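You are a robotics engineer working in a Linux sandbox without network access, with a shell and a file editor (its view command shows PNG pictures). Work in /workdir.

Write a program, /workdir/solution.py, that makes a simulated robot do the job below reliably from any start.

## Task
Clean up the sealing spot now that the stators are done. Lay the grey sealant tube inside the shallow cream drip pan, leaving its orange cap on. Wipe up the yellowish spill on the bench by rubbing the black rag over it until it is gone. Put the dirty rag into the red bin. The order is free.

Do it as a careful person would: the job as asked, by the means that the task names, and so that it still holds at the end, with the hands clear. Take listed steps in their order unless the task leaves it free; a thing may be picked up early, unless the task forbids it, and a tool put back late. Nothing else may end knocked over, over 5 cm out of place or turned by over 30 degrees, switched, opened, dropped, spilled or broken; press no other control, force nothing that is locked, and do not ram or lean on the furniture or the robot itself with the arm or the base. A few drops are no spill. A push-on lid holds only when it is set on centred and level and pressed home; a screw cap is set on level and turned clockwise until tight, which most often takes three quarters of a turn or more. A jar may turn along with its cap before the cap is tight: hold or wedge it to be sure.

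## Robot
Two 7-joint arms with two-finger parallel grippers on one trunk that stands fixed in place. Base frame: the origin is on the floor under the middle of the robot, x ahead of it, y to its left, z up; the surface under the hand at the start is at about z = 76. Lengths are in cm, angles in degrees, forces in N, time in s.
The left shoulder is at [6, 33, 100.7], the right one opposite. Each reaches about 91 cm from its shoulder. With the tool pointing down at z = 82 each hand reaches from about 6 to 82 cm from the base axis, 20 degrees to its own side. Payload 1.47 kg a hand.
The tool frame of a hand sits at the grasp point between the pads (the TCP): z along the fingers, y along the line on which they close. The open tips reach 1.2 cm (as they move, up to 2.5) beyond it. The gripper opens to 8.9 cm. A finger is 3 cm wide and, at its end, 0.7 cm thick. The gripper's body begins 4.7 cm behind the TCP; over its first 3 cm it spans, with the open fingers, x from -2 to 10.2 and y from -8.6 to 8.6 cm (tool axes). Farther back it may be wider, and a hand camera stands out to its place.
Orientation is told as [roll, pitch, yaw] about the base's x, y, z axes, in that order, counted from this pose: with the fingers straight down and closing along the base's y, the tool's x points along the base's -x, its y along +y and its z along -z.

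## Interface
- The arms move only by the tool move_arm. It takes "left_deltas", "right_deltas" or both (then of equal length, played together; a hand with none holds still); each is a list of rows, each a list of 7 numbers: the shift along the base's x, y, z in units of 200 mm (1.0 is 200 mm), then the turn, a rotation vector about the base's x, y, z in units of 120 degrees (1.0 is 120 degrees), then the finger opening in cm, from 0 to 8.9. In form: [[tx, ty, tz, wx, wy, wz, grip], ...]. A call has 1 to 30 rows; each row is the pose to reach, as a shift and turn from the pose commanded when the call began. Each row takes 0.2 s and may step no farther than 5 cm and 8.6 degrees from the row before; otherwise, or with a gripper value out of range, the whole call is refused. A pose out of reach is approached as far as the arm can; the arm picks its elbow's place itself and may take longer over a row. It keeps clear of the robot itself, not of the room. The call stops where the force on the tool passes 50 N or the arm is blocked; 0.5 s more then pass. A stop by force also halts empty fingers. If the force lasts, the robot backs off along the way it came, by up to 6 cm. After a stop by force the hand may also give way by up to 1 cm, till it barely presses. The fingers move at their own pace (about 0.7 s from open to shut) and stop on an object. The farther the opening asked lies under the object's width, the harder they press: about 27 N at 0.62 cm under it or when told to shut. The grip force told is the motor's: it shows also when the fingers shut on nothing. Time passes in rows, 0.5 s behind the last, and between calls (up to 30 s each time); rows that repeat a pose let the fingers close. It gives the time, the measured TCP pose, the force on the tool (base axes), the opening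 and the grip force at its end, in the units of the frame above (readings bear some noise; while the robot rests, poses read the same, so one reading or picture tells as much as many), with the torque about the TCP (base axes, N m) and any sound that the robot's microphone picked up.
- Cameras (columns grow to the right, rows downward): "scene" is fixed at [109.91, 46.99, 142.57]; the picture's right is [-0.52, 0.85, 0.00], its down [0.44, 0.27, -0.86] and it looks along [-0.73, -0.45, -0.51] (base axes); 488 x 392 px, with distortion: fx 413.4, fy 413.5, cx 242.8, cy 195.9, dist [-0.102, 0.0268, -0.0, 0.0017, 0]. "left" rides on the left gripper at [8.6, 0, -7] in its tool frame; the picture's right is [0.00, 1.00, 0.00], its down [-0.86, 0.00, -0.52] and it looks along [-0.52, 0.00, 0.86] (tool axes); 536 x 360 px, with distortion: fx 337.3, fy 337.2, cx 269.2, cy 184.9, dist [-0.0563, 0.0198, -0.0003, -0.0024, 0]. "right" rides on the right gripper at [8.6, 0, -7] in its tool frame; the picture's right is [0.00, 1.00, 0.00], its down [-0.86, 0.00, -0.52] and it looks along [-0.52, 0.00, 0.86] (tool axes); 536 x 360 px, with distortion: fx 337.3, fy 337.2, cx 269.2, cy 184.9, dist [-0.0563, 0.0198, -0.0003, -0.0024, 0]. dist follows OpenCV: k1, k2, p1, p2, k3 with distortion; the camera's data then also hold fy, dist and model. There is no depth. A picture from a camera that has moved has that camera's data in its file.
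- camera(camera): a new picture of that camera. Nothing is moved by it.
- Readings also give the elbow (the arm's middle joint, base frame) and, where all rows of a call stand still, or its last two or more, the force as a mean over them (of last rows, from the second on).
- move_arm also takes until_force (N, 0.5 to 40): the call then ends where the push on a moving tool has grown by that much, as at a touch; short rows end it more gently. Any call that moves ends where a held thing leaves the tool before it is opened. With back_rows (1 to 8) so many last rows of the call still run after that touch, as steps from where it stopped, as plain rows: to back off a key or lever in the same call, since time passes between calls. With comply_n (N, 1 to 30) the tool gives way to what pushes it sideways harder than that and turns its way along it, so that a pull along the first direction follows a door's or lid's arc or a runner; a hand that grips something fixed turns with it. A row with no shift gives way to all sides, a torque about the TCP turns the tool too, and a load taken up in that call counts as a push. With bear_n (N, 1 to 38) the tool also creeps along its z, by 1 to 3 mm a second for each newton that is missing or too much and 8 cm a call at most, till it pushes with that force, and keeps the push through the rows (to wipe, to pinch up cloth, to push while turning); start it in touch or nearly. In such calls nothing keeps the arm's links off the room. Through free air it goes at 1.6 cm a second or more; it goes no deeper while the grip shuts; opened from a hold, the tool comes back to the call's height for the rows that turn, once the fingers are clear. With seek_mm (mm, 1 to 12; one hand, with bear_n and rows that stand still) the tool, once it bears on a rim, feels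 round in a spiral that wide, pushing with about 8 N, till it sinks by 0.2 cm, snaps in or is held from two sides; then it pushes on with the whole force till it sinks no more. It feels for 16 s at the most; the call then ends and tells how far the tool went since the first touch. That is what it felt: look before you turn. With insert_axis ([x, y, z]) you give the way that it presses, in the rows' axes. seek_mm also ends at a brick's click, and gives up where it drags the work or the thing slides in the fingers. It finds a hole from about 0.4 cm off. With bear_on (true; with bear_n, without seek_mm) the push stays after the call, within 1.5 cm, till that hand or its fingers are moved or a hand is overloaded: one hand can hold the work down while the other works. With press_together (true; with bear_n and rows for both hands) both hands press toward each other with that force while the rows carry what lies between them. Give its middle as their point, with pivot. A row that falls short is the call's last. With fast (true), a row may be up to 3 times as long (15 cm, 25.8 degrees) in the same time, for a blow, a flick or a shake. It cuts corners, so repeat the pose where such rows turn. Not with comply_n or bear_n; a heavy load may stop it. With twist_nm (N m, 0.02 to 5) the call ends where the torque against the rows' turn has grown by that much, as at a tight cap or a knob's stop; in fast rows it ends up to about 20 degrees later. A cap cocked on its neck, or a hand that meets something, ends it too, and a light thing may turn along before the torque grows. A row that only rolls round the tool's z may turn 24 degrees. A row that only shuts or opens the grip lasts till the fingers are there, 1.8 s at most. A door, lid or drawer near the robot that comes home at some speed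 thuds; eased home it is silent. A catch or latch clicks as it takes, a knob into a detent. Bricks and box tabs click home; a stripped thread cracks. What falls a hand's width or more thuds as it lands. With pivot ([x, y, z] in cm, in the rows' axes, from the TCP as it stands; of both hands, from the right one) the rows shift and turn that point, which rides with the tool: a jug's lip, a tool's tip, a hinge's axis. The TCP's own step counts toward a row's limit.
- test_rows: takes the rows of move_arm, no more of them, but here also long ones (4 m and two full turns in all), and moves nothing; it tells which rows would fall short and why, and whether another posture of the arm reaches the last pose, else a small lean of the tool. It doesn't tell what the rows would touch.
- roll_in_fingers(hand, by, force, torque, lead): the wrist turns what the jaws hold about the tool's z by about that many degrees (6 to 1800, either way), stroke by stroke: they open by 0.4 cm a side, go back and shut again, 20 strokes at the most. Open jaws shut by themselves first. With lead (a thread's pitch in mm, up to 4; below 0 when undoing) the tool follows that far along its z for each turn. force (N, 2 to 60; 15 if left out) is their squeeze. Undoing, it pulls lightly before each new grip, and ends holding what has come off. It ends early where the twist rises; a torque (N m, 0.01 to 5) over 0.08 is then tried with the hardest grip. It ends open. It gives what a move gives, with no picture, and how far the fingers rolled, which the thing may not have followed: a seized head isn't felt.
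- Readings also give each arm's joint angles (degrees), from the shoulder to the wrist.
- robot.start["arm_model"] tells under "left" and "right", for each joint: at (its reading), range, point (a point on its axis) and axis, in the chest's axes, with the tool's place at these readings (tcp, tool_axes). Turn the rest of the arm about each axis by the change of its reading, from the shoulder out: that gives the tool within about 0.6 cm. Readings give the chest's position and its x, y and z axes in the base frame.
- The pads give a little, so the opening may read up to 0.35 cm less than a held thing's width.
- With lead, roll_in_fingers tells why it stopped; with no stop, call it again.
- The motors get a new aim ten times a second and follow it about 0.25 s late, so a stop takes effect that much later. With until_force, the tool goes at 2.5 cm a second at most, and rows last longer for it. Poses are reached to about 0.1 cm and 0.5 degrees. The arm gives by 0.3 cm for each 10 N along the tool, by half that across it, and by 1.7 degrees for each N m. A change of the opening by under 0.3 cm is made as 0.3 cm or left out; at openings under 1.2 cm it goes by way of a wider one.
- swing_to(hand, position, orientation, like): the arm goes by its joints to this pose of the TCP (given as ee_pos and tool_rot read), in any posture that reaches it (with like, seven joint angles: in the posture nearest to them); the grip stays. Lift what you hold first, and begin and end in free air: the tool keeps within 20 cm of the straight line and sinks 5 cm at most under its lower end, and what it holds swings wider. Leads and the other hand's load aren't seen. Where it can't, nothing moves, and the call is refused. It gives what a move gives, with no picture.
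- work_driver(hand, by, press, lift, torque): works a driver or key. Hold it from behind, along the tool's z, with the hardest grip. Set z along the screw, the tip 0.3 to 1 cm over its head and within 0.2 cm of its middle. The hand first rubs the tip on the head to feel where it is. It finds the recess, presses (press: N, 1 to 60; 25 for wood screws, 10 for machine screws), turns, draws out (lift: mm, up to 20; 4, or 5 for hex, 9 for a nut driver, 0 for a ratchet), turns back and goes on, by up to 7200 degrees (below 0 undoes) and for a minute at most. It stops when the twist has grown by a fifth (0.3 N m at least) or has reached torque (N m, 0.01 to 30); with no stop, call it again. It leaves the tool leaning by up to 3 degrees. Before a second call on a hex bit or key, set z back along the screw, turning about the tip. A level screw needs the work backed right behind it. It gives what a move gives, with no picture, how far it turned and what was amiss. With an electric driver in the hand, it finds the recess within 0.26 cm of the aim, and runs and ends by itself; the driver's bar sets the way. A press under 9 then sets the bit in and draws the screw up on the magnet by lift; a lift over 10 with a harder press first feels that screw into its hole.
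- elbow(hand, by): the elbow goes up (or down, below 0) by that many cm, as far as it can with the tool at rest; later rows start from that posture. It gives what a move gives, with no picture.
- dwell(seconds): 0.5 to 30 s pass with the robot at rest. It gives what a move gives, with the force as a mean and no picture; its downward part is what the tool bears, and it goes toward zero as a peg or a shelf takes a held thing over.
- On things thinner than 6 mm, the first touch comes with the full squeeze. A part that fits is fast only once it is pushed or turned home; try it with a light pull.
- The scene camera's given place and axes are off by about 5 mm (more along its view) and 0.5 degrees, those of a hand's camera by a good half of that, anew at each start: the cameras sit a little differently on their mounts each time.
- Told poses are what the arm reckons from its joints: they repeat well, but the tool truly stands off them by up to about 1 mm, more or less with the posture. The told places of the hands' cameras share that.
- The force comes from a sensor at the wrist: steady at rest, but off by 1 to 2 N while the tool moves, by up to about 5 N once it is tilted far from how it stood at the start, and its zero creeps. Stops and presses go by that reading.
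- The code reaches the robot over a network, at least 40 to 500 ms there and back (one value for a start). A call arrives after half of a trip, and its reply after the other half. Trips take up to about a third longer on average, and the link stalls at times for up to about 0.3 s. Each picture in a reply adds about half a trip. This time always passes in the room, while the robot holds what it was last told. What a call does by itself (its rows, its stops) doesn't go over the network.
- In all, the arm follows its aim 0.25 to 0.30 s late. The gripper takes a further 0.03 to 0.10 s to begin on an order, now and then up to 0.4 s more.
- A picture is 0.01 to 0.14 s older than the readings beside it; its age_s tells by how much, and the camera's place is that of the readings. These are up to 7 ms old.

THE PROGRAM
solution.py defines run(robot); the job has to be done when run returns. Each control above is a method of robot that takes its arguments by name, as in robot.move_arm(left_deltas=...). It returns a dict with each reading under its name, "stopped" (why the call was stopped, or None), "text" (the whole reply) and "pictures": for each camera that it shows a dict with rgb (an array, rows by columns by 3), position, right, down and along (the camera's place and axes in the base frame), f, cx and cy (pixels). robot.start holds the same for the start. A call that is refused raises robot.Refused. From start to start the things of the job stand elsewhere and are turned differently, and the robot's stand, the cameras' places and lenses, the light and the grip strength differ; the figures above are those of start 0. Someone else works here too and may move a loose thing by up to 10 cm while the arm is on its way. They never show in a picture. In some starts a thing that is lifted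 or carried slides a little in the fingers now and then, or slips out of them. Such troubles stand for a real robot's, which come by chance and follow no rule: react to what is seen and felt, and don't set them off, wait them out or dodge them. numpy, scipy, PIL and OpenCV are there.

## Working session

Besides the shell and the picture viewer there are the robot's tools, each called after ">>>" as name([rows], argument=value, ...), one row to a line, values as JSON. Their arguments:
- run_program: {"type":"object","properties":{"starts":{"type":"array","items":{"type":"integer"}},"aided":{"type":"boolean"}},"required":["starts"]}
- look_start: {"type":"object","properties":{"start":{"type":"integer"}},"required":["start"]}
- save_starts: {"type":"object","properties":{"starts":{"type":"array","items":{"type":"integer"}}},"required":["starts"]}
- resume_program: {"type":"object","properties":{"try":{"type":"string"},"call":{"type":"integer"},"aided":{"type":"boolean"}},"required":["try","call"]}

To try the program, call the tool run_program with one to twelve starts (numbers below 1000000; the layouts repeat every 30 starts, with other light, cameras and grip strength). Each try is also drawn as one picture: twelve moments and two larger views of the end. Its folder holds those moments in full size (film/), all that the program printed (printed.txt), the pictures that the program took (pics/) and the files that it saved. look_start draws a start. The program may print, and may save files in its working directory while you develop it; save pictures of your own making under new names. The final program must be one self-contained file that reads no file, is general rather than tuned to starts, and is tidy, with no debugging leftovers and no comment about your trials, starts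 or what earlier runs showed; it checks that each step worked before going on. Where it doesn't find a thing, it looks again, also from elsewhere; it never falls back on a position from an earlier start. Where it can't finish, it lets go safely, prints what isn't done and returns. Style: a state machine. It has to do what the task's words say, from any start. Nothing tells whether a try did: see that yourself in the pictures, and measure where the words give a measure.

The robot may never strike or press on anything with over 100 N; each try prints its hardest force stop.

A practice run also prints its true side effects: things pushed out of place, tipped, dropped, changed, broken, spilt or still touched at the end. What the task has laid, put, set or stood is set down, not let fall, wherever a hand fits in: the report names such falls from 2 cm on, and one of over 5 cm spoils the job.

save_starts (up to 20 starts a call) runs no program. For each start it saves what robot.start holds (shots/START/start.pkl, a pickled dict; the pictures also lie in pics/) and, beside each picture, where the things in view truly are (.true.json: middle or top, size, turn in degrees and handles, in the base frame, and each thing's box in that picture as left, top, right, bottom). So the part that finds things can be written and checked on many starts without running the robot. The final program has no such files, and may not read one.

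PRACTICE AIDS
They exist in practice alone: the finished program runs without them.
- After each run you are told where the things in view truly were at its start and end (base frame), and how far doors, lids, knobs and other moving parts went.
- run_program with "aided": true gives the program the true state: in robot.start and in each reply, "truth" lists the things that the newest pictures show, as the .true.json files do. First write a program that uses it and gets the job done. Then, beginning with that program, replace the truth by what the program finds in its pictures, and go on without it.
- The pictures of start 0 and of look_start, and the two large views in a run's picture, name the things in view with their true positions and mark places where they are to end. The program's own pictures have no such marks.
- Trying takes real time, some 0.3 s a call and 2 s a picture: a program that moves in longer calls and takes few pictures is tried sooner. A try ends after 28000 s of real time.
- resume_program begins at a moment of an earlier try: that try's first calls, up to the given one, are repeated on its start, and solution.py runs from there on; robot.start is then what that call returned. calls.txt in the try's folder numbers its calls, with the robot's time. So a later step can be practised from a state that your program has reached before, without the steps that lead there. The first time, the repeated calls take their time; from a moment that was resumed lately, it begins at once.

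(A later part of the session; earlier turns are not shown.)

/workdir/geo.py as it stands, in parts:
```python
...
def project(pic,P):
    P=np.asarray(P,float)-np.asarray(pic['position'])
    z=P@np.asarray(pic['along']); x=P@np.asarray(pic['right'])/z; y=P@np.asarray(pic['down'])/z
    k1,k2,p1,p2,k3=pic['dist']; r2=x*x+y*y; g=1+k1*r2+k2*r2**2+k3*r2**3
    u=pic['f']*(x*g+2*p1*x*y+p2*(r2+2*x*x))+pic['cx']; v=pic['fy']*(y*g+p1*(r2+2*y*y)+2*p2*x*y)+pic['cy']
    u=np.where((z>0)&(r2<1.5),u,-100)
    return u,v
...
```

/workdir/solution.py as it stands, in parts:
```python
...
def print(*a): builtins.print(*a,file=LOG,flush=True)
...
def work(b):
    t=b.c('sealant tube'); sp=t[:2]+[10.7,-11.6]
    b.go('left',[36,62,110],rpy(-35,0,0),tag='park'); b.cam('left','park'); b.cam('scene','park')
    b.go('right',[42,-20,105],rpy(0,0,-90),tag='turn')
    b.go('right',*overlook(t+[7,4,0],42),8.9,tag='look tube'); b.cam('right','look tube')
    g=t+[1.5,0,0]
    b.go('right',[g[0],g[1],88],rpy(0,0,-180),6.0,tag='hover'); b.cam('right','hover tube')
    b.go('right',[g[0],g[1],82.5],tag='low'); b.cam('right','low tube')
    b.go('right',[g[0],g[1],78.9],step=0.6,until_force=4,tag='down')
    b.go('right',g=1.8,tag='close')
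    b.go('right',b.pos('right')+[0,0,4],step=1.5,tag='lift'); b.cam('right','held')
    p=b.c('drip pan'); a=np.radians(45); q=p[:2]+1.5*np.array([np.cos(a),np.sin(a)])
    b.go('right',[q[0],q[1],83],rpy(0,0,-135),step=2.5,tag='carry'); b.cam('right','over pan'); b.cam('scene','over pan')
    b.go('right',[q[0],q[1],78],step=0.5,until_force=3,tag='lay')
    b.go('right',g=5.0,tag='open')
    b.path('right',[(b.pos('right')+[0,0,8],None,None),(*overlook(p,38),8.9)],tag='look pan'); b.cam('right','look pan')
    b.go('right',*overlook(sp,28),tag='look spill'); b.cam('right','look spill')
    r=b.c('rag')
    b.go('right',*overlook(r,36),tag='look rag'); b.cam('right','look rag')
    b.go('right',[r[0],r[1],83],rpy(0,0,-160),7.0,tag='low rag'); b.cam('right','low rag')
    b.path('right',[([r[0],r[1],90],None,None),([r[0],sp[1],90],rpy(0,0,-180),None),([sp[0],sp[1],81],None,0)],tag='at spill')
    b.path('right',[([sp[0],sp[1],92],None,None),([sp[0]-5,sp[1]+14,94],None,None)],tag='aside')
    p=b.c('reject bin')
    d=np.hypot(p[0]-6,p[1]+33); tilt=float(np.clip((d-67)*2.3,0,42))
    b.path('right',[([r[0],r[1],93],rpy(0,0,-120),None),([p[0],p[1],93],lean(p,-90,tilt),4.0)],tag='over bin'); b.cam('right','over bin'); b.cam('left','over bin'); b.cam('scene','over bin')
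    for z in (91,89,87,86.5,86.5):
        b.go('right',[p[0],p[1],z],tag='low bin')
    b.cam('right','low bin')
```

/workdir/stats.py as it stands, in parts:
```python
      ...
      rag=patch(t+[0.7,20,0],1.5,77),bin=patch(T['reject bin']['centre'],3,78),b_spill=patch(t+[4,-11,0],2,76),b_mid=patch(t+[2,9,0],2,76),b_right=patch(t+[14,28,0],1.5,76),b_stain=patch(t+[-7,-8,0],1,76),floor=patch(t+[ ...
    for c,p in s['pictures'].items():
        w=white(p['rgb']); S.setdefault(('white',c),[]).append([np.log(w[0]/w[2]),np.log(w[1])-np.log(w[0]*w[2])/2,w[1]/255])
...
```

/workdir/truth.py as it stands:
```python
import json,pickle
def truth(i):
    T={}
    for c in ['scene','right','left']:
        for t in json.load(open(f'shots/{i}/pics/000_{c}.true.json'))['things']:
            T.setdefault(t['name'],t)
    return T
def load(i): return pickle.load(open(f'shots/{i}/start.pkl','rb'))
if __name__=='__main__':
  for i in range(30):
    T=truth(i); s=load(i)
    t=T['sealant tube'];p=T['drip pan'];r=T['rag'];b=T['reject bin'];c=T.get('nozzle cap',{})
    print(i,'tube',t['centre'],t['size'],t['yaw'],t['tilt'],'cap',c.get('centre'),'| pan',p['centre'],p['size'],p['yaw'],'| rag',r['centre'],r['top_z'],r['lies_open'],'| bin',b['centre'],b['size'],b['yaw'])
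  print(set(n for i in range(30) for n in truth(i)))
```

```bash
cd /workdir; mkdir -p src; cat > src/a_head.py <<'E'
"""Clean up the sealing spot.

The sealant tube is laid into the drip pan, the spill is rubbed away with the rag, and the rag is set down in
the red bin. Everything is found in the pictures, and each step is checked before the next one begins.

Lengths are in cm, angles in degrees and forces in N, all in the base frame.
"""
from collections import Counter
from dataclasses import dataclass
from enum import Enum, auto

import cv2
import numpy as np
from scipy.spatial.transform import Rotation

# ---------------------------------------------------------------------------------------------- the things

BENCH_Z = 76.0
PAN_SIZE = np.array([23.5, 20.0])
PAN_HEIGHT = 1.6
BIN_SIZE = np.array([22.0, 17.0])
BIN_FOOT = np.array([21.0, 16.0])
BIN_HEIGHT = 7.5
TUBE_LENGTH = 17.2
TUBE_TAIL_WIDTH = 3.8
TUBE_CAP_AT = 6.6           # places along the tube, from its middle toward the cap
TUBE_GRIP_AT = 1.5
TUBE_BAND_AT = -3.3
TUBE_WIDTHS = (2.1, 3.4)    # openings that the jaws may read while they hold it

# ---------------------------------------------------------------------------------------------- the robot

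SHOULDER = {"left": np.array([6.0, 33.0]), "right": np.array([6.0, -33.0])}
SIDE = {"left": 1.0, "right": -1.0}
OTHER = {"left": "right", "right": "left"}
FINGERS_DOWN = Rotation.from_matrix(np.diag([-1.0, 1.0, -1.0]))
CAMERA_IN_TOOL = np.array([8.6, 0.0, -7.0])
CAMERA_LEAN = 31.0          # with this lean a hand's camera looks straight down
OPEN = 8.9
TIP = 2.5                   # how far the shut fingers reach beyond the TCP
ROWS_PER_CALL = 30
WORK_POSTURE = [25.0, -15.0, 0.0, 120.0, -20.0, 50.0, 35.0]      # elbow up, every joint far from its ends
PARK_POSTURE = [60.0, -55.0, -40.0, 95.0, -30.0, 110.0, -160.0]


class Trouble(Exception):
    """A step did not work out."""


# ---------------------------------------------------------------------------------------------- geometry

def unit(angle):
    return np.array([np.cos(np.radians(angle)), np.sin(np.radians(angle))])


def bearing(vector):
    return float(np.degrees(np.arctan2(vector[1], vector[0])))


def fold(angle, around=0.0):
    """The direction of the same undirected line that lies within 90 degrees of `around`."""
    return (angle - around + 90.0) % 180.0 - 90.0 + around


def distance(a, b):
    return float(np.linalg.norm(np.subtract(a, b)))


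def at(xy, z):
    return np.array([xy[0], xy[1], z], float)


def attitude(facing, lean=0.0):
    """Tool turn with the camera's side toward `facing` and the fingers leaning that way by `lean`."""
    return Rotation.from_euler("xyz", [0.0, lean, facing + 180.0], degrees=True)


@dataclass
class Place:
    """Where a thing lies: its middle and the direction of its long axis."""
    xy: np.ndarray
    yaw: float

    def point(self, along, across=0.0):
        return self.xy + np.multiply.outer(along, unit(self.yaw)) + np.multiply.outer(across, unit(self.yaw + 90))

    def local(self, points):
        return (np.asarray(points) - self.xy) @ np.array([unit(self.yaw), unit(self.yaw + 90)]).T

    def outside(self, points, size):
        """How far the points lie outside a rectangle of this size at this place (below 0: inside)."""
        return (np.abs(self.local(points)) - np.asarray(size) / 2).max(axis=-1)

    def agrees(self, other, shift, turn):
        return distance(self.xy, other.xy) < shift and abs(fold(self.yaw - other.yaw)) < turn


@dataclass
class Patch(Place):
    """A flat, shapeless thing: its place, the points that it covers and how deep inside it each one lies."""
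    points: np.ndarray
    depths: np.ndarray
    area: float


E
cat > src/b_vision.py <<'E'
# ---------------------------------------------------------------------------------------------- pictures

def bench_white(rgb):
    """The colour of the bench, taken from the brighter of the greyish pixels."""
    pixels = cv2.resize(rgb, None, fx=0.25, fy=0.25, interpolation=cv2.INTER_AREA).reshape(-1, 3).astype(float)
    low, high = pixels.min(axis=1), pixels.max(axis=1)
    greyish = (high < 250) & (low > 0.68 * high)
    if greyish.sum() < 200:
        greyish[:] = True
    pixels, low = pixels[greyish], low[greyish]
    return np.median(pixels[low >= np.percentile(low, 55)], axis=0)


class Colours:
    """Colour classes over the arrays light, warm and green, which are all relative to the bench."""

    def is_dark(self):
        return (self.light < 0.5) & (np.abs(self.warm + 0.05) < 0.35) & (self.green > -0.14)

    def is_red(self):
        return (self.green < -0.17) & (self.warm > 0.3)

    def is_orange(self):
        return (self.warm > 0.6) & (self.green > 0.06) & (self.light > 0.55)

    def is_greyish(self):
        return (self.light > 0.58) & (np.abs(self.warm - 0.03) < 0.24) & (np.abs(self.green) < 0.11)

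    def creaminess(self):
        """0 on the bench under warm and cool light alike, about 1 in the pan and 2 on the spill."""
        return (self.green - 0.22 * self.warm) / 0.035


class View(Colours):
    """One picture with its camera. `clear` is False where the robot itself is in the way."""

    def __init__(self, picture, white, blockers=()):
        self.picture = picture
        self.origin = np.array(picture["position"], float)
        self.axes = np.array([picture["right"], picture["down"], picture["along"]], float)
        rgb = cv2.GaussianBlur(picture["rgb"].astype(np.float32), (0, 0), 0.8)
        red, green, blue = np.moveaxis(np.log((rgb + 4) / (white + 4)).astype(np.float32), 2, 0)
        self.light = np.exp(np.maximum(np.maximum(red, green), blue))
        self.warm = red - blue
        self.green = green - (red + blue) / 2
        clear = np.ones(red.shape, np.uint8)
        for points in blockers:
            points = points[(points - self.origin) @ self.axes[2] > 2.0]
            if len(points) > 2:
                pixels = np.clip(self.project(points), -3000, 3000).astype(np.int32)
                cv2.fillConvexPoly(clear, cv2.convexHull(pixels), 0)
        self.clear = clear > 0

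    def project(self, points):
        """The pixels (column, row) of base-frame points."""
        local = (np.asarray(points, float) - self.origin) @ self.axes.T
        depth = np.maximum(local[..., 2], 1e-3)
        x, y = local[..., 0] / depth, local[..., 1] / depth
        k1, k2, p1, p2, k3 = self.picture.get("dist", np.zeros(5))
        r2 = np.minimum(x * x + y * y, 1.5)
        gain = 1 + k1 * r2 + k2 * r2 ** 2 + k3 * r2 ** 3
        u = x * gain + 2 * p1 * x * y + p2 * (r2 + 2 * x * x)
        v = y * gain + p1 * (r2 + 2 * y * y) + 2 * p2 * x * y
        focal = self.picture["f"], self.picture.get("fy", self.picture["f"])
        return np.stack([focal[0] * u + self.picture["cx"], focal[1] * v + self.picture["cy"]], axis=-1)

    def ground(self, column, row, z):
        """Roughly where a pixel's ray meets the level z."""
        ray = np.array([(column - self.picture["cx"]) / self.picture["f"],
                        (row - self.picture["cy"]) / self.picture["f"], 1.0]) @ self.axes
        return (self.origin + ray * (z - self.origin[2]) / min(ray[2], -0.1))[:2]

    def middle(self):
        return self.ground(self.picture["cx"], self.picture["cy"], BENCH_Z)


class Plan(Colours):
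    """A square part of a view, redrawn from straight above on the level z. Columns run along x, rows along y."""

    def __init__(self, view, z, centre, half, cell):
        self.cell = cell
        steps = np.arange(-round(half / cell), round(half / cell) + 1) * cell
        self.xy = np.stack(np.meshgrid(centre[0] + steps, centre[1] + steps), axis=-1)
        pixels = view.project(np.dstack([self.xy, np.full(self.xy.shape[:2], z)]))
        pixels = np.clip(pixels, -100, 5000).astype(np.float32)
        self.light, self.warm, self.green = (
            cv2.remap(layer, pixels, None, cv2.INTER_LINEAR, borderMode=cv2.BORDER_REPLICATE)
            for layer in (view.light, view.warm, view.green))
        self.clear = cv2.remap(view.clear.astype(np.uint8), pixels, None, cv2.INTER_NEAREST) > 0

    def disc(self, radius):
        size = 2 * max(1, round(radius / self.cell)) + 1
        return cv2.getStructuringElement(cv2.MORPH_ELLIPSE, (size, size))

    def grow(self, mask, radius):
        """The mask grown by the radius, or shrunk if that is below 0."""
        change = cv2.dilate if radius > 0 else cv2.erode
        return change(mask.astype(np.uint8), self.disc(abs(radius))) > 0

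    def blobs(self, mask, least, most):
        """The connected parts of the mask whose area lies in the range."""
        count, labels, stats, _ = cv2.connectedComponentsWithStats(mask.astype(np.uint8))
        areas = stats[:, cv2.CC_STAT_AREA] * self.cell ** 2
        return [labels == k for k in range(1, count) if least <= areas[k] <= most]

    def ring(self, mask, inner, outer):
        away = cv2.distanceTransform((~mask).astype(np.uint8), cv2.DIST_L2, 5) * self.cell
        return (away > inner) & (away <= outer)

    def patch(self, mask):
        points = self.xy[mask]
        _, vectors = np.linalg.eigh(np.cov(points.T))
        depths = cv2.distanceTransform(mask.astype(np.uint8), cv2.DIST_L2, 5)[mask] * self.cell
        return Patch(points.mean(axis=0), fold(bearing(vectors[:, 1])), points, depths, len(points) * self.cell ** 2)

    def sample(self, layer, points):
        """A layer's values at the points; NaN where the plan doesn't show them."""
        cells = np.round((points - self.xy[0, 0]) / self.cell).astype(int)
        kept = np.clip(cells, 0, len(self.xy) - 1)
        shown = (cells == kept).all(axis=-1) & self.clear[kept[..., 1], kept[..., 0]]
        return np.where(shown, layer[kept[..., 1], kept[..., 0]], np.nan)


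def share(mask, within):
    """The part of `within` that the mask covers."""
    return np.count_nonzero(mask & within) / max(1, np.count_nonzero(within))


# ---------------------------------------------------------------------------------------------- finding things

def find_tube(view):
    """The tube, by its slim orange cap and the black band in line with it. Its yaw points toward the cap."""
    plan = Plan(view, BENCH_Z + 1.9, view.middle(), min(42.0, view.origin[2] - BENCH_Z + 6), 0.15)
    best, best_contrast = None, 0.2
    for blob in plan.blobs(plan.is_orange() & plan.clear, 1.3, 9.0):
        cap = plan.patch(blob)
        length, width = np.ptp(cap.local(cap.points), axis=0)
        if not (2.2 < length < 6.5 and width < 2.4 and length > 1.8 * width):
            continue
        for yaw in np.add.outer([cap.yaw, cap.yaw + 180], np.arange(-16, 17, 2.0)).ravel():
            tube = Place(cap.xy - TUBE_CAP_AT * unit(yaw), yaw)
            contrast = band_contrast(plan, tube)
            if contrast > best_contrast:
                best, best_contrast = tube, contrast
    return best and aim_at_band(plan, best)


def band_contrast(plan, tube):
    """How much darker the band's place is than the barrel before it and the ground on either side."""
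    def light(along, across):
        values = plan.sample(plan.light, tube.point(*np.meshgrid(along, across)))
        return np.nanmean(values) if np.isfinite(values).mean() > 0.4 else np.nan

    band_along = TUBE_BAND_AT + np.linspace(-1.1, 1.1, 7)
    band = light(band_along, np.linspace(-1.3, 1.3, 11))
    barrel = light(np.linspace(-0.5, 3.0, 9), np.linspace(-0.9, 0.9, 7))
    beside = np.fmax(light(band_along, [2.3, 2.7]), light(band_along, [-2.3, -2.7]))
    contrast = 1 - band / np.minimum(barrel, 1.2 * beside)
    return contrast if np.isfinite(contrast) else 0.0


def aim_at_band(plan, tube):
    """Turns the tube about its cap until its axis runs through the middle of the band."""
    near_band = Place(tube.point(TUBE_BAND_AT), tube.yaw).outside(plan.xy, (4.0, 4.4)) < 0
    level = np.percentile(plan.light[near_band & plan.clear], [10, 85]).mean()
    marked = near_band & plan.clear & ((plan.light < level) | (plan.warm > 0.5))
    marked = plan.grow(plan.grow(marked, 0.5), -0.5)
    if marked.sum() * plan.cell ** 2 < 3.0:
        return tube
    cap = tube.point(TUBE_CAP_AT)
    yaw = bearing(cap - plan.xy[marked].mean(axis=0))
    return Place(cap - TUBE_CAP_AT * unit(yaw), yaw)


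def find_pan(view, near=None):
    """The pan, by a rectangle of dark rim round a cream floor. With `near`, a part of it in view is enough."""
    z = BENCH_Z + PAN_HEIGHT - 0.2
    if near is None:
        rough, _ = match_pan(Plan(view, z, view.middle(), 45.0, 0.5), np.arange(0, 180, 4.0))
    else:
        rough, _ = match_pan(Plan(view, z, near.xy, 28.0, 0.5), near.yaw + np.arange(-24, 25, 4.0))
    plan = Plan(view, z, rough.xy, 18.0, 0.25)
    pan, ridge = match_pan(plan, rough.yaw + np.arange(-3, 4, 1.0))
    edge = pan.outside(plan.xy, PAN_SIZE)
    rim, floor = np.abs(edge + 0.25) < 0.3, (edge < -1) & plan.clear & (plan.light > 0.55)
    if share(plan.clear, rim) < (0.7 if near is None else 0.25) or not floor.any():
        return None
    if ridge[rim & plan.clear].mean() < 0.5 or np.median(plan.creaminess()[floor]) < 0.45:
        return None
    return Place(pan.xy, fold(pan.yaw))


def match_pan(plan, yaws):
    """The place that fits the pan best, and the picture of thin dark lines that it was fitted to."""
    lines = cv2.morphologyEx(np.log(plan.light), cv2.MORPH_BLACKHAT, plan.disc(1.0))
    ridge = (np.clip(lines / 0.35, 0, 1) * plan.clear).astype(np.float32)
    cream = (np.clip(plan.creaminess(), -0.5, 1.2) * (plan.light > 0.55) * plan.clear).astype(np.float32)
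    steps = np.arange(-round(18 / plan.cell), round(18 / plan.cell) + 1) * plan.cell
    offsets = np.stack(np.meshgrid(steps, steps), axis=-1)
    best, best_score = None, -np.inf
    for yaw in yaws:
        edge = Place(np.zeros(2), yaw).outside(offsets, PAN_SIZE)
        rim, floor, around = (
            (weights / weights.sum()).astype(np.float32)
            for weights in (np.exp(-((edge + 0.25) / (1.2 * plan.cell)) ** 2), edge < -1, (edge > 0.8) & (edge < 2.5)))
        score = (cv2.filter2D(ridge, -1, rim - 0.7 * floor, borderType=cv2.BORDER_CONSTANT)
                 + 0.4 * cv2.filter2D(cream, -1, floor - around, borderType=cv2.BORDER_CONSTANT))
        if score.max() > best_score:
            best_score = score.max()
            best = Place(plan.xy[np.unravel_index(score.argmax(), score.shape)], yaw)
    return best, ridge


def find_rag(view, near=None):
    """The rag: a broad, evenly dark patch with the bench, the pan or the bin all round it."""
    plan = Plan(view, BENCH_Z + 1.2, view.middle(), 42.0, 0.25)
    dark = plan.grow(plan.grow(plan.is_dark() & plan.clear, -0.5), 0.5)
    ground = (plan.is_greyish() & (plan.light > 0.65)) | plan.is_red()
    best, best_score = None, 0.0
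    for blob in plan.blobs(dark, 25.0, 380.0):
        patch, ring = plan.patch(blob), plan.ring(blob, 0.6, 2.0)
        holes = 1 - share(blob, plan.grow(plan.grow(blob, 1.5), -1.5))
        framed = share(ground, ring & plan.clear)
        if patch.depths.max() < 1.8 or holes > 0.12 or framed < 0.55 or share(plan.clear, ring) < 0.5:
            continue
        if np.median(plan.creaminess()[blob]) < -0.3:
            continue
        score = framed * min(patch.area, 100.0) / (1 + (0 if near is None else distance(patch.xy, near) / 20))
        if score > best_score:
            best, best_score = patch, score
    return best


def find_bin(views, near=None):
    """The bin: the place at which its outline covers the red of all the views best."""
    evidence = [bin_evidence(view) for view in views]
    evidence = [item for item in evidence if item is not None]
    if not evidence:
        return None
    if near is None:
        guesses = [Place(centre, yaw) for _, _, centre in evidence for yaw in (0.0, 60.0, 120.0)]
    else:
        guesses = [near] + [Place(centre, near.yaw) for _, _, centre in evidence]

    def cover(place):
        return sum(float(weights[bin_outline(view, place)].sum()) for view, weights, _ in evidence)

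    best = max((climb(cover, guess) for guess in guesses), key=cover)
    all_red = sum(float(weights[weights > 0].sum()) for _, weights, _ in evidence)
    return Place(best.xy, fold(best.yaw, 90.0)) if cover(best) > 0.6 * all_red else None


def bin_evidence(view):
    """Half-size weights, above 0 on the bin's red and below 0 where something else is plain to see."""
    red = (view.is_red() & view.clear)[::2, ::2]
    count, labels, stats, centres = cv2.connectedComponentsWithStats(red.astype(np.uint8))
    if count < 2:
        return None
    areas = stats[1:, cv2.CC_STAT_AREA]
    centre = view.ground(*(2 * centres[1 + areas.argmax()]), BENCH_Z + BIN_HEIGHT / 2)
    pixel_area = (2 * distance(at(centre, BENCH_Z + BIN_HEIGHT), view.origin) / view.picture["f"]) ** 2
    if areas.max() * pixel_area < 30.0:
        return None
    red = np.isin(labels, 1 + np.flatnonzero(areas > 0.15 * areas.max()))
    other = (view.clear & ~view.is_dark() & ~view.is_red())[::2, ::2]
    return view, (red - 0.5 * other) * pixel_area, centre


def bin_outline(view, place):
    """The half-size mask that the bin would fill at this place."""
    signs = np.array([[1, 1], [1, -1], [-1, -1], [-1, 1]])
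    corners = []
    for size, z in ((BIN_SIZE, BENCH_Z + BIN_HEIGHT), (BIN_FOOT, BENCH_Z)):
        local = np.concatenate([signs * (size / 2 - cut) for cut in ([0.0, 1.0], [1.0, 0.0])])
        corners += [at(xy, z) for xy in place.point(local[:, 0], local[:, 1])]
    pixels = np.clip(view.project(corners) / 2, -2000, 2000)
    mask = np.zeros(view.clear[::2, ::2].shape, np.uint8)
    cv2.fillConvexPoly(mask, cv2.convexHull(np.round(pixels * 8).astype(np.int32)), 1, shift=3)
    return mask > 0


def climb(score, place):
    """Shifts and turns the place, in ever smaller steps, for as long as that raises the score."""
    best = score(place)
    for step in (3.0, 1.5, 0.7, 0.3, 0.15):
        for _ in range(12):
            moves = [Place(place.xy + step * unit(angle), place.yaw) for angle in (0, 90, 180, 270)]
            moves += [Place(place.xy, place.yaw + turn * step) for turn in (-5, 5)]
            scores = [score(move) for move in moves]
            if max(scores) <= best:
                break
            best, place = max(scores), moves[int(np.argmax(scores))]
    return place


def is_yellowish(plan, bench, least):
    """Where the plan is yellower than the cells marked as `bench`."""
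    green = cv2.GaussianBlur(plan.green, (0, 0), 0.15 / plan.cell) - np.median(plan.green[bench])
    warm = cv2.GaussianBlur(plan.warm, (0, 0), 0.15 / plan.cell) - np.median(plan.warm[bench])
    return (green > least) & (green - 0.22 * warm > 0.5 * least) & (warm > least) & (plan.light > 0.6) & plan.clear


def find_spill(view, pan):
    """The spill: the largest yellowish patch with bare bench round it, together with the drops beside it."""
    plan = Plan(view, BENCH_Z, view.middle(), min(42.0, view.origin[2] - BENCH_Z), 0.2)
    off_pan = pan.outside(plan.xy, PAN_SIZE) > 1.0 if pan else np.ones_like(plan.clear)
    bench = plan.is_greyish() & (plan.creaminess() < 0.7) & plan.clear & off_pan
    if not bench.any():
        return None
    yellowish = is_yellowish(plan, bench, 0.075) & off_pan & (plan.warm < 0.45) & (plan.creaminess() > 1.2)
    blobs = [blob for blob in plan.blobs(plan.grow(plan.grow(yellowish, 0.4), -0.4), 0.5, 150.0)
             if is_flat_on_bench(plan, blob, bench)]
    if not blobs:
        return None
    largest = max(blobs, key=np.count_nonzero)
    if largest.sum() * plan.cell ** 2 < 6.0:
        return None
    nearby = plan.ring(largest, -1.0, 4.0)
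    return plan.patch(np.any([blob for blob in blobs if (blob & nearby).any()], axis=0))


def is_flat_on_bench(plan, blob, bench):
    """Whether the blob has bench round it and no dark edge or groove, as a solid thing would have."""
    whole = plan.grow(blob, 0.4)
    shaded = plan.light < 0.62 * np.median(plan.light[blob])
    return share(bench, plan.ring(blob, 0.6, 2.0)) > 0.6 and share(shaded, whole) < 0.05


class SpillWatch:
    """Remembers the bench round the spill as it was, and tells from later views what is left on it."""
    HALF, CELL = 15.0, 0.15

    def __init__(self, view, spill, pan):
        self.centre = spill.xy
        plan = self.plan(view)
        cells = np.round((spill.points - plan.xy[0, 0]) / self.CELL).astype(int).clip(0, len(plan.xy) - 1)
        wet = np.zeros_like(plan.clear)
        wet[cells[:, 1], cells[:, 0]] = True
        self.wet = plan.grow(wet, 0.5)
        around = plan.ring(self.wet, 0.5, 3.0) & plan.clear
        bare = plan.clear & (plan.light > 0.62 * np.median(plan.light[around])) & ~is_yellowish(plan, around, 0.035)
        if pan:
            bare &= pan.outside(plan.xy, PAN_SIZE) > 1.5
        self.bare = plan.grow(plan.grow(bare | plan.grow(self.wet, 0.6), 0.5), -0.5)
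        self.zone = plan.grow(self.bare, -0.6) & plan.ring(self.wet, -1.0, 5.0)
        self.xy = plan.xy
        self.stroke = max((0, 30, -30, 60, -60, 90), key=lambda yaw: round(self.room(yaw), 2))

    def plan(self, view):
        return Plan(view, BENCH_Z, self.centre, self.HALF, self.CELL)

    def room(self, yaw):
        """The part of the ground swept by strokes in this direction that is bare bench."""
        return share(self.bare, Place(self.centre, yaw).outside(self.xy, (26.0, 13.0)) < 0)

    def inspect(self, views):
        """The part of the zone that the views show, and the points in it that are still yellowish."""
        seen, left = np.zeros_like(self.zone), np.zeros_like(self.zone)
        for view in views:
            plan = self.plan(view)
            lit = plan.grow(plan.grow(plan.clear & (plan.light > 0.6), 0.5), -1.1) & plan.clear & self.zone
            if share(lit, self.zone) > 0.1:
                seen |= lit
                for blob in plan.blobs(is_yellowish(plan, lit, 0.04) & lit, 0.2, np.inf):
                    left |= blob
        return min(share(seen, self.wet & self.zone), share(seen, self.zone) + 0.15), self.xy[left]


E
cat src/a_head.py src/b_vision.py > vis.py
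cat > tvis.py <<'E'
import pickle,glob,time,sys,collections
from vis import *
from truth import truth,load
def fingers(pic,w):
    ax=np.array([pic['right'],pic['down'],pic['along']]); A=np.array([[0,1,0],[-.856,0,-.517],[-.517,0,.856]])
    Rm=ax.T@A; tcp=np.array(pic['position'])-Rm@CAMERA_IN_TOOL
    tip=TIP-1.3*(w/OPEN)**3+0.2
    return [np.array([[x,s*(w/2+y),z] for x in(-1.7,1.7) for y,z in((-.15,tip),(1.0,tip),(-.15,-3),(3.2,-3))])@Rm.T+tcp for s in(1,-1)]
E_=collections.defaultdict(list)
def rec(k,got,true,yaw=None,who=None):
    if got is None: E_[k].append((np.nan,np.nan,np.nan,who)); return
    E_[k].append((*(got.xy-np.array(true[:2])),0 if yaw is None else fold(got.yaw-yaw),who))
def report():
    for k,v in E_.items():
        a=np.array([x[:3] for x in v],float); ok=np.isfinite(a[:,0]); bad=[x[3] for x in v if np.hypot(x[0],x[1])>1.5]
        print('%-22s n=%2d miss=%2d'%(k,len(a),(~ok).sum()),*(['med',np.round(np.median(a[ok],0),2),'max',np.round(np.abs(a[ok]).max(0),2)] if ok.any() else []),'bad',bad[:8],'missed',[x[3] for x in v if np.isnan(x[0])][:8])
if __name__=='__main__':
  t0=time.time()
  for d in sorted(glob.glob('runs/00[78]_*')):
    L=pickle.load(open(d+'/log.pkl','rb')); n=int(d.split('start')[1]); s=load(n); who=d[7:].replace('_start','/')
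    if who in('8/3','8/11'): continue
    W={c:bench_white(s['pictures'][c]['rgb']) for c in s['pictures']}
    sp=np.array(L[0]['truth']['sealant tube']['centre'][:2])+[10.7,-11.6]
    for e in L:
        T=e['truth']; c=e['cam']; tag=e['tag']
        w={'look tube':6 if who[0]=='7' else 8.9,'hover tube':6,'low tube':6,'held':2.7,'over pan':2.7,'low rag':7,'over bin':4,'low bin':4}.get(tag,8.9)
        v=View(e['pic'],W[c],fingers(e['pic'],w if c=='right' else 8.9) if c!='scene' else [])
        pan=Place(np.array(T['drip pan']['centre'][:2]),T['drip pan']['yaw'])
        if c=='right':
            if tag in('look tube','hover tube','low tube','look pan'): rec('tube '+tag,find_tube(v),T['sealant tube']['centre'],T['sealant tube']['yaw'],who)
            if tag in('look pan',): rec('pan '+tag,find_pan(v),pan.xy,pan.yaw,who)
            if tag in('over pan',): rec('pan '+tag,find_pan(v,Place(pan.xy+[3,-3],pan.yaw+5)),pan.xy,pan.yaw,who)
            if tag in('look rag','low rag'): rec('rag '+tag,find_rag(v),T['rag']['centre'],None,who)
            if tag in('look spill',): rec('spill '+tag,find_spill(v,pan),sp,None,who)
        if tag in('park','over bin','low bin'):
            b=T['reject bin']; rec(f'bin {tag} {c}',find_bin([v],None if tag=='park' else Place(np.array(b['centre'][:2])+[2,-4],b['yaw']+4)),b['centre'],b['yaw'],who)
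  report(); print(time.time()-t0)
E
python3 tvis.py
```

```text
bin park left          n=14 miss= 0 med [ 0.01 -0.09  0.25] max [0.71 0.62 3.5 ] bad [] missed []
bin park scene         n=14 miss= 0 med [-0.64  0.35  0.12] max [2.2  1.52 3.  ] bad ['7/10', '7/11', '7/5'] missed []
tube look tube         n=14 miss= 0 med [-0.04  0.26 -1.67] max [0.46 0.44 2.37] bad [] missed []
tube hover tube        n=14 miss= 0 med [-0.06  0.26 -1.84] max [0.5  0.51 2.62] bad [] missed []
tube low tube          n=14 miss= 9 med [-0.26  0.3  -2.33] max [0.38 0.62 2.64] bad [] missed ['7/1', '7/11', '7/13', '7/2', '7/4', '7/5', '7/6', '7/7']
pan over pan           n=14 miss= 0 med [0.  0.5 2. ] max [ 1.25  2.   11.  ] bad ['7/10', '7/3'] missed []
tube look pan          n=14 miss= 0 med [-0.09 -0.2   1.64] max [ 1.04  1.22 61.59] bad ['7/3'] missed []
pan look pan           n=14 miss= 0 med [-0.4   0.32  1.  ] max [1.17 0.57 1.  ] bad [] missed []
spill look spill       n=14 miss= 0 med [-0.12  0.66  0.  ] max [0.45 0.87 0.  ] bad [] missed []
rag look rag           n=14 miss= 0 med [-0.74 -0.2   0.  ] max [1.23 1.04 0.  ] bad [] missed []
rag low rag            n=14 miss= 0 med [-0.13 -0.06  0.  ] max [0.56 0.54 0.  ] bad [] missed []
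bin over bin right     n=14 miss= 0 med [ 0.    0.07 -0.25] max [0.59 1.55 2.  ] bad ['7/9'] missed []
bin over bin left      n=14 miss= 0 med [ 0.   -0.05  0.25] max [0.6  0.65 1.75] bad [] missed []
bin over bin scene     n=14 miss= 0 med [-0.71  0.25 -0.12] max [2.2 1.2 6.5] bad ['7/10', '7/11'] missed []
bin low bin right      n=14 miss= 0 med [-0.04  0.28 -0.38] max [0.76 4.5  6.  ] bad ['7/10', '7/5', '7/7', '7/8', '8/1'] missed []
13.345890045166016
```

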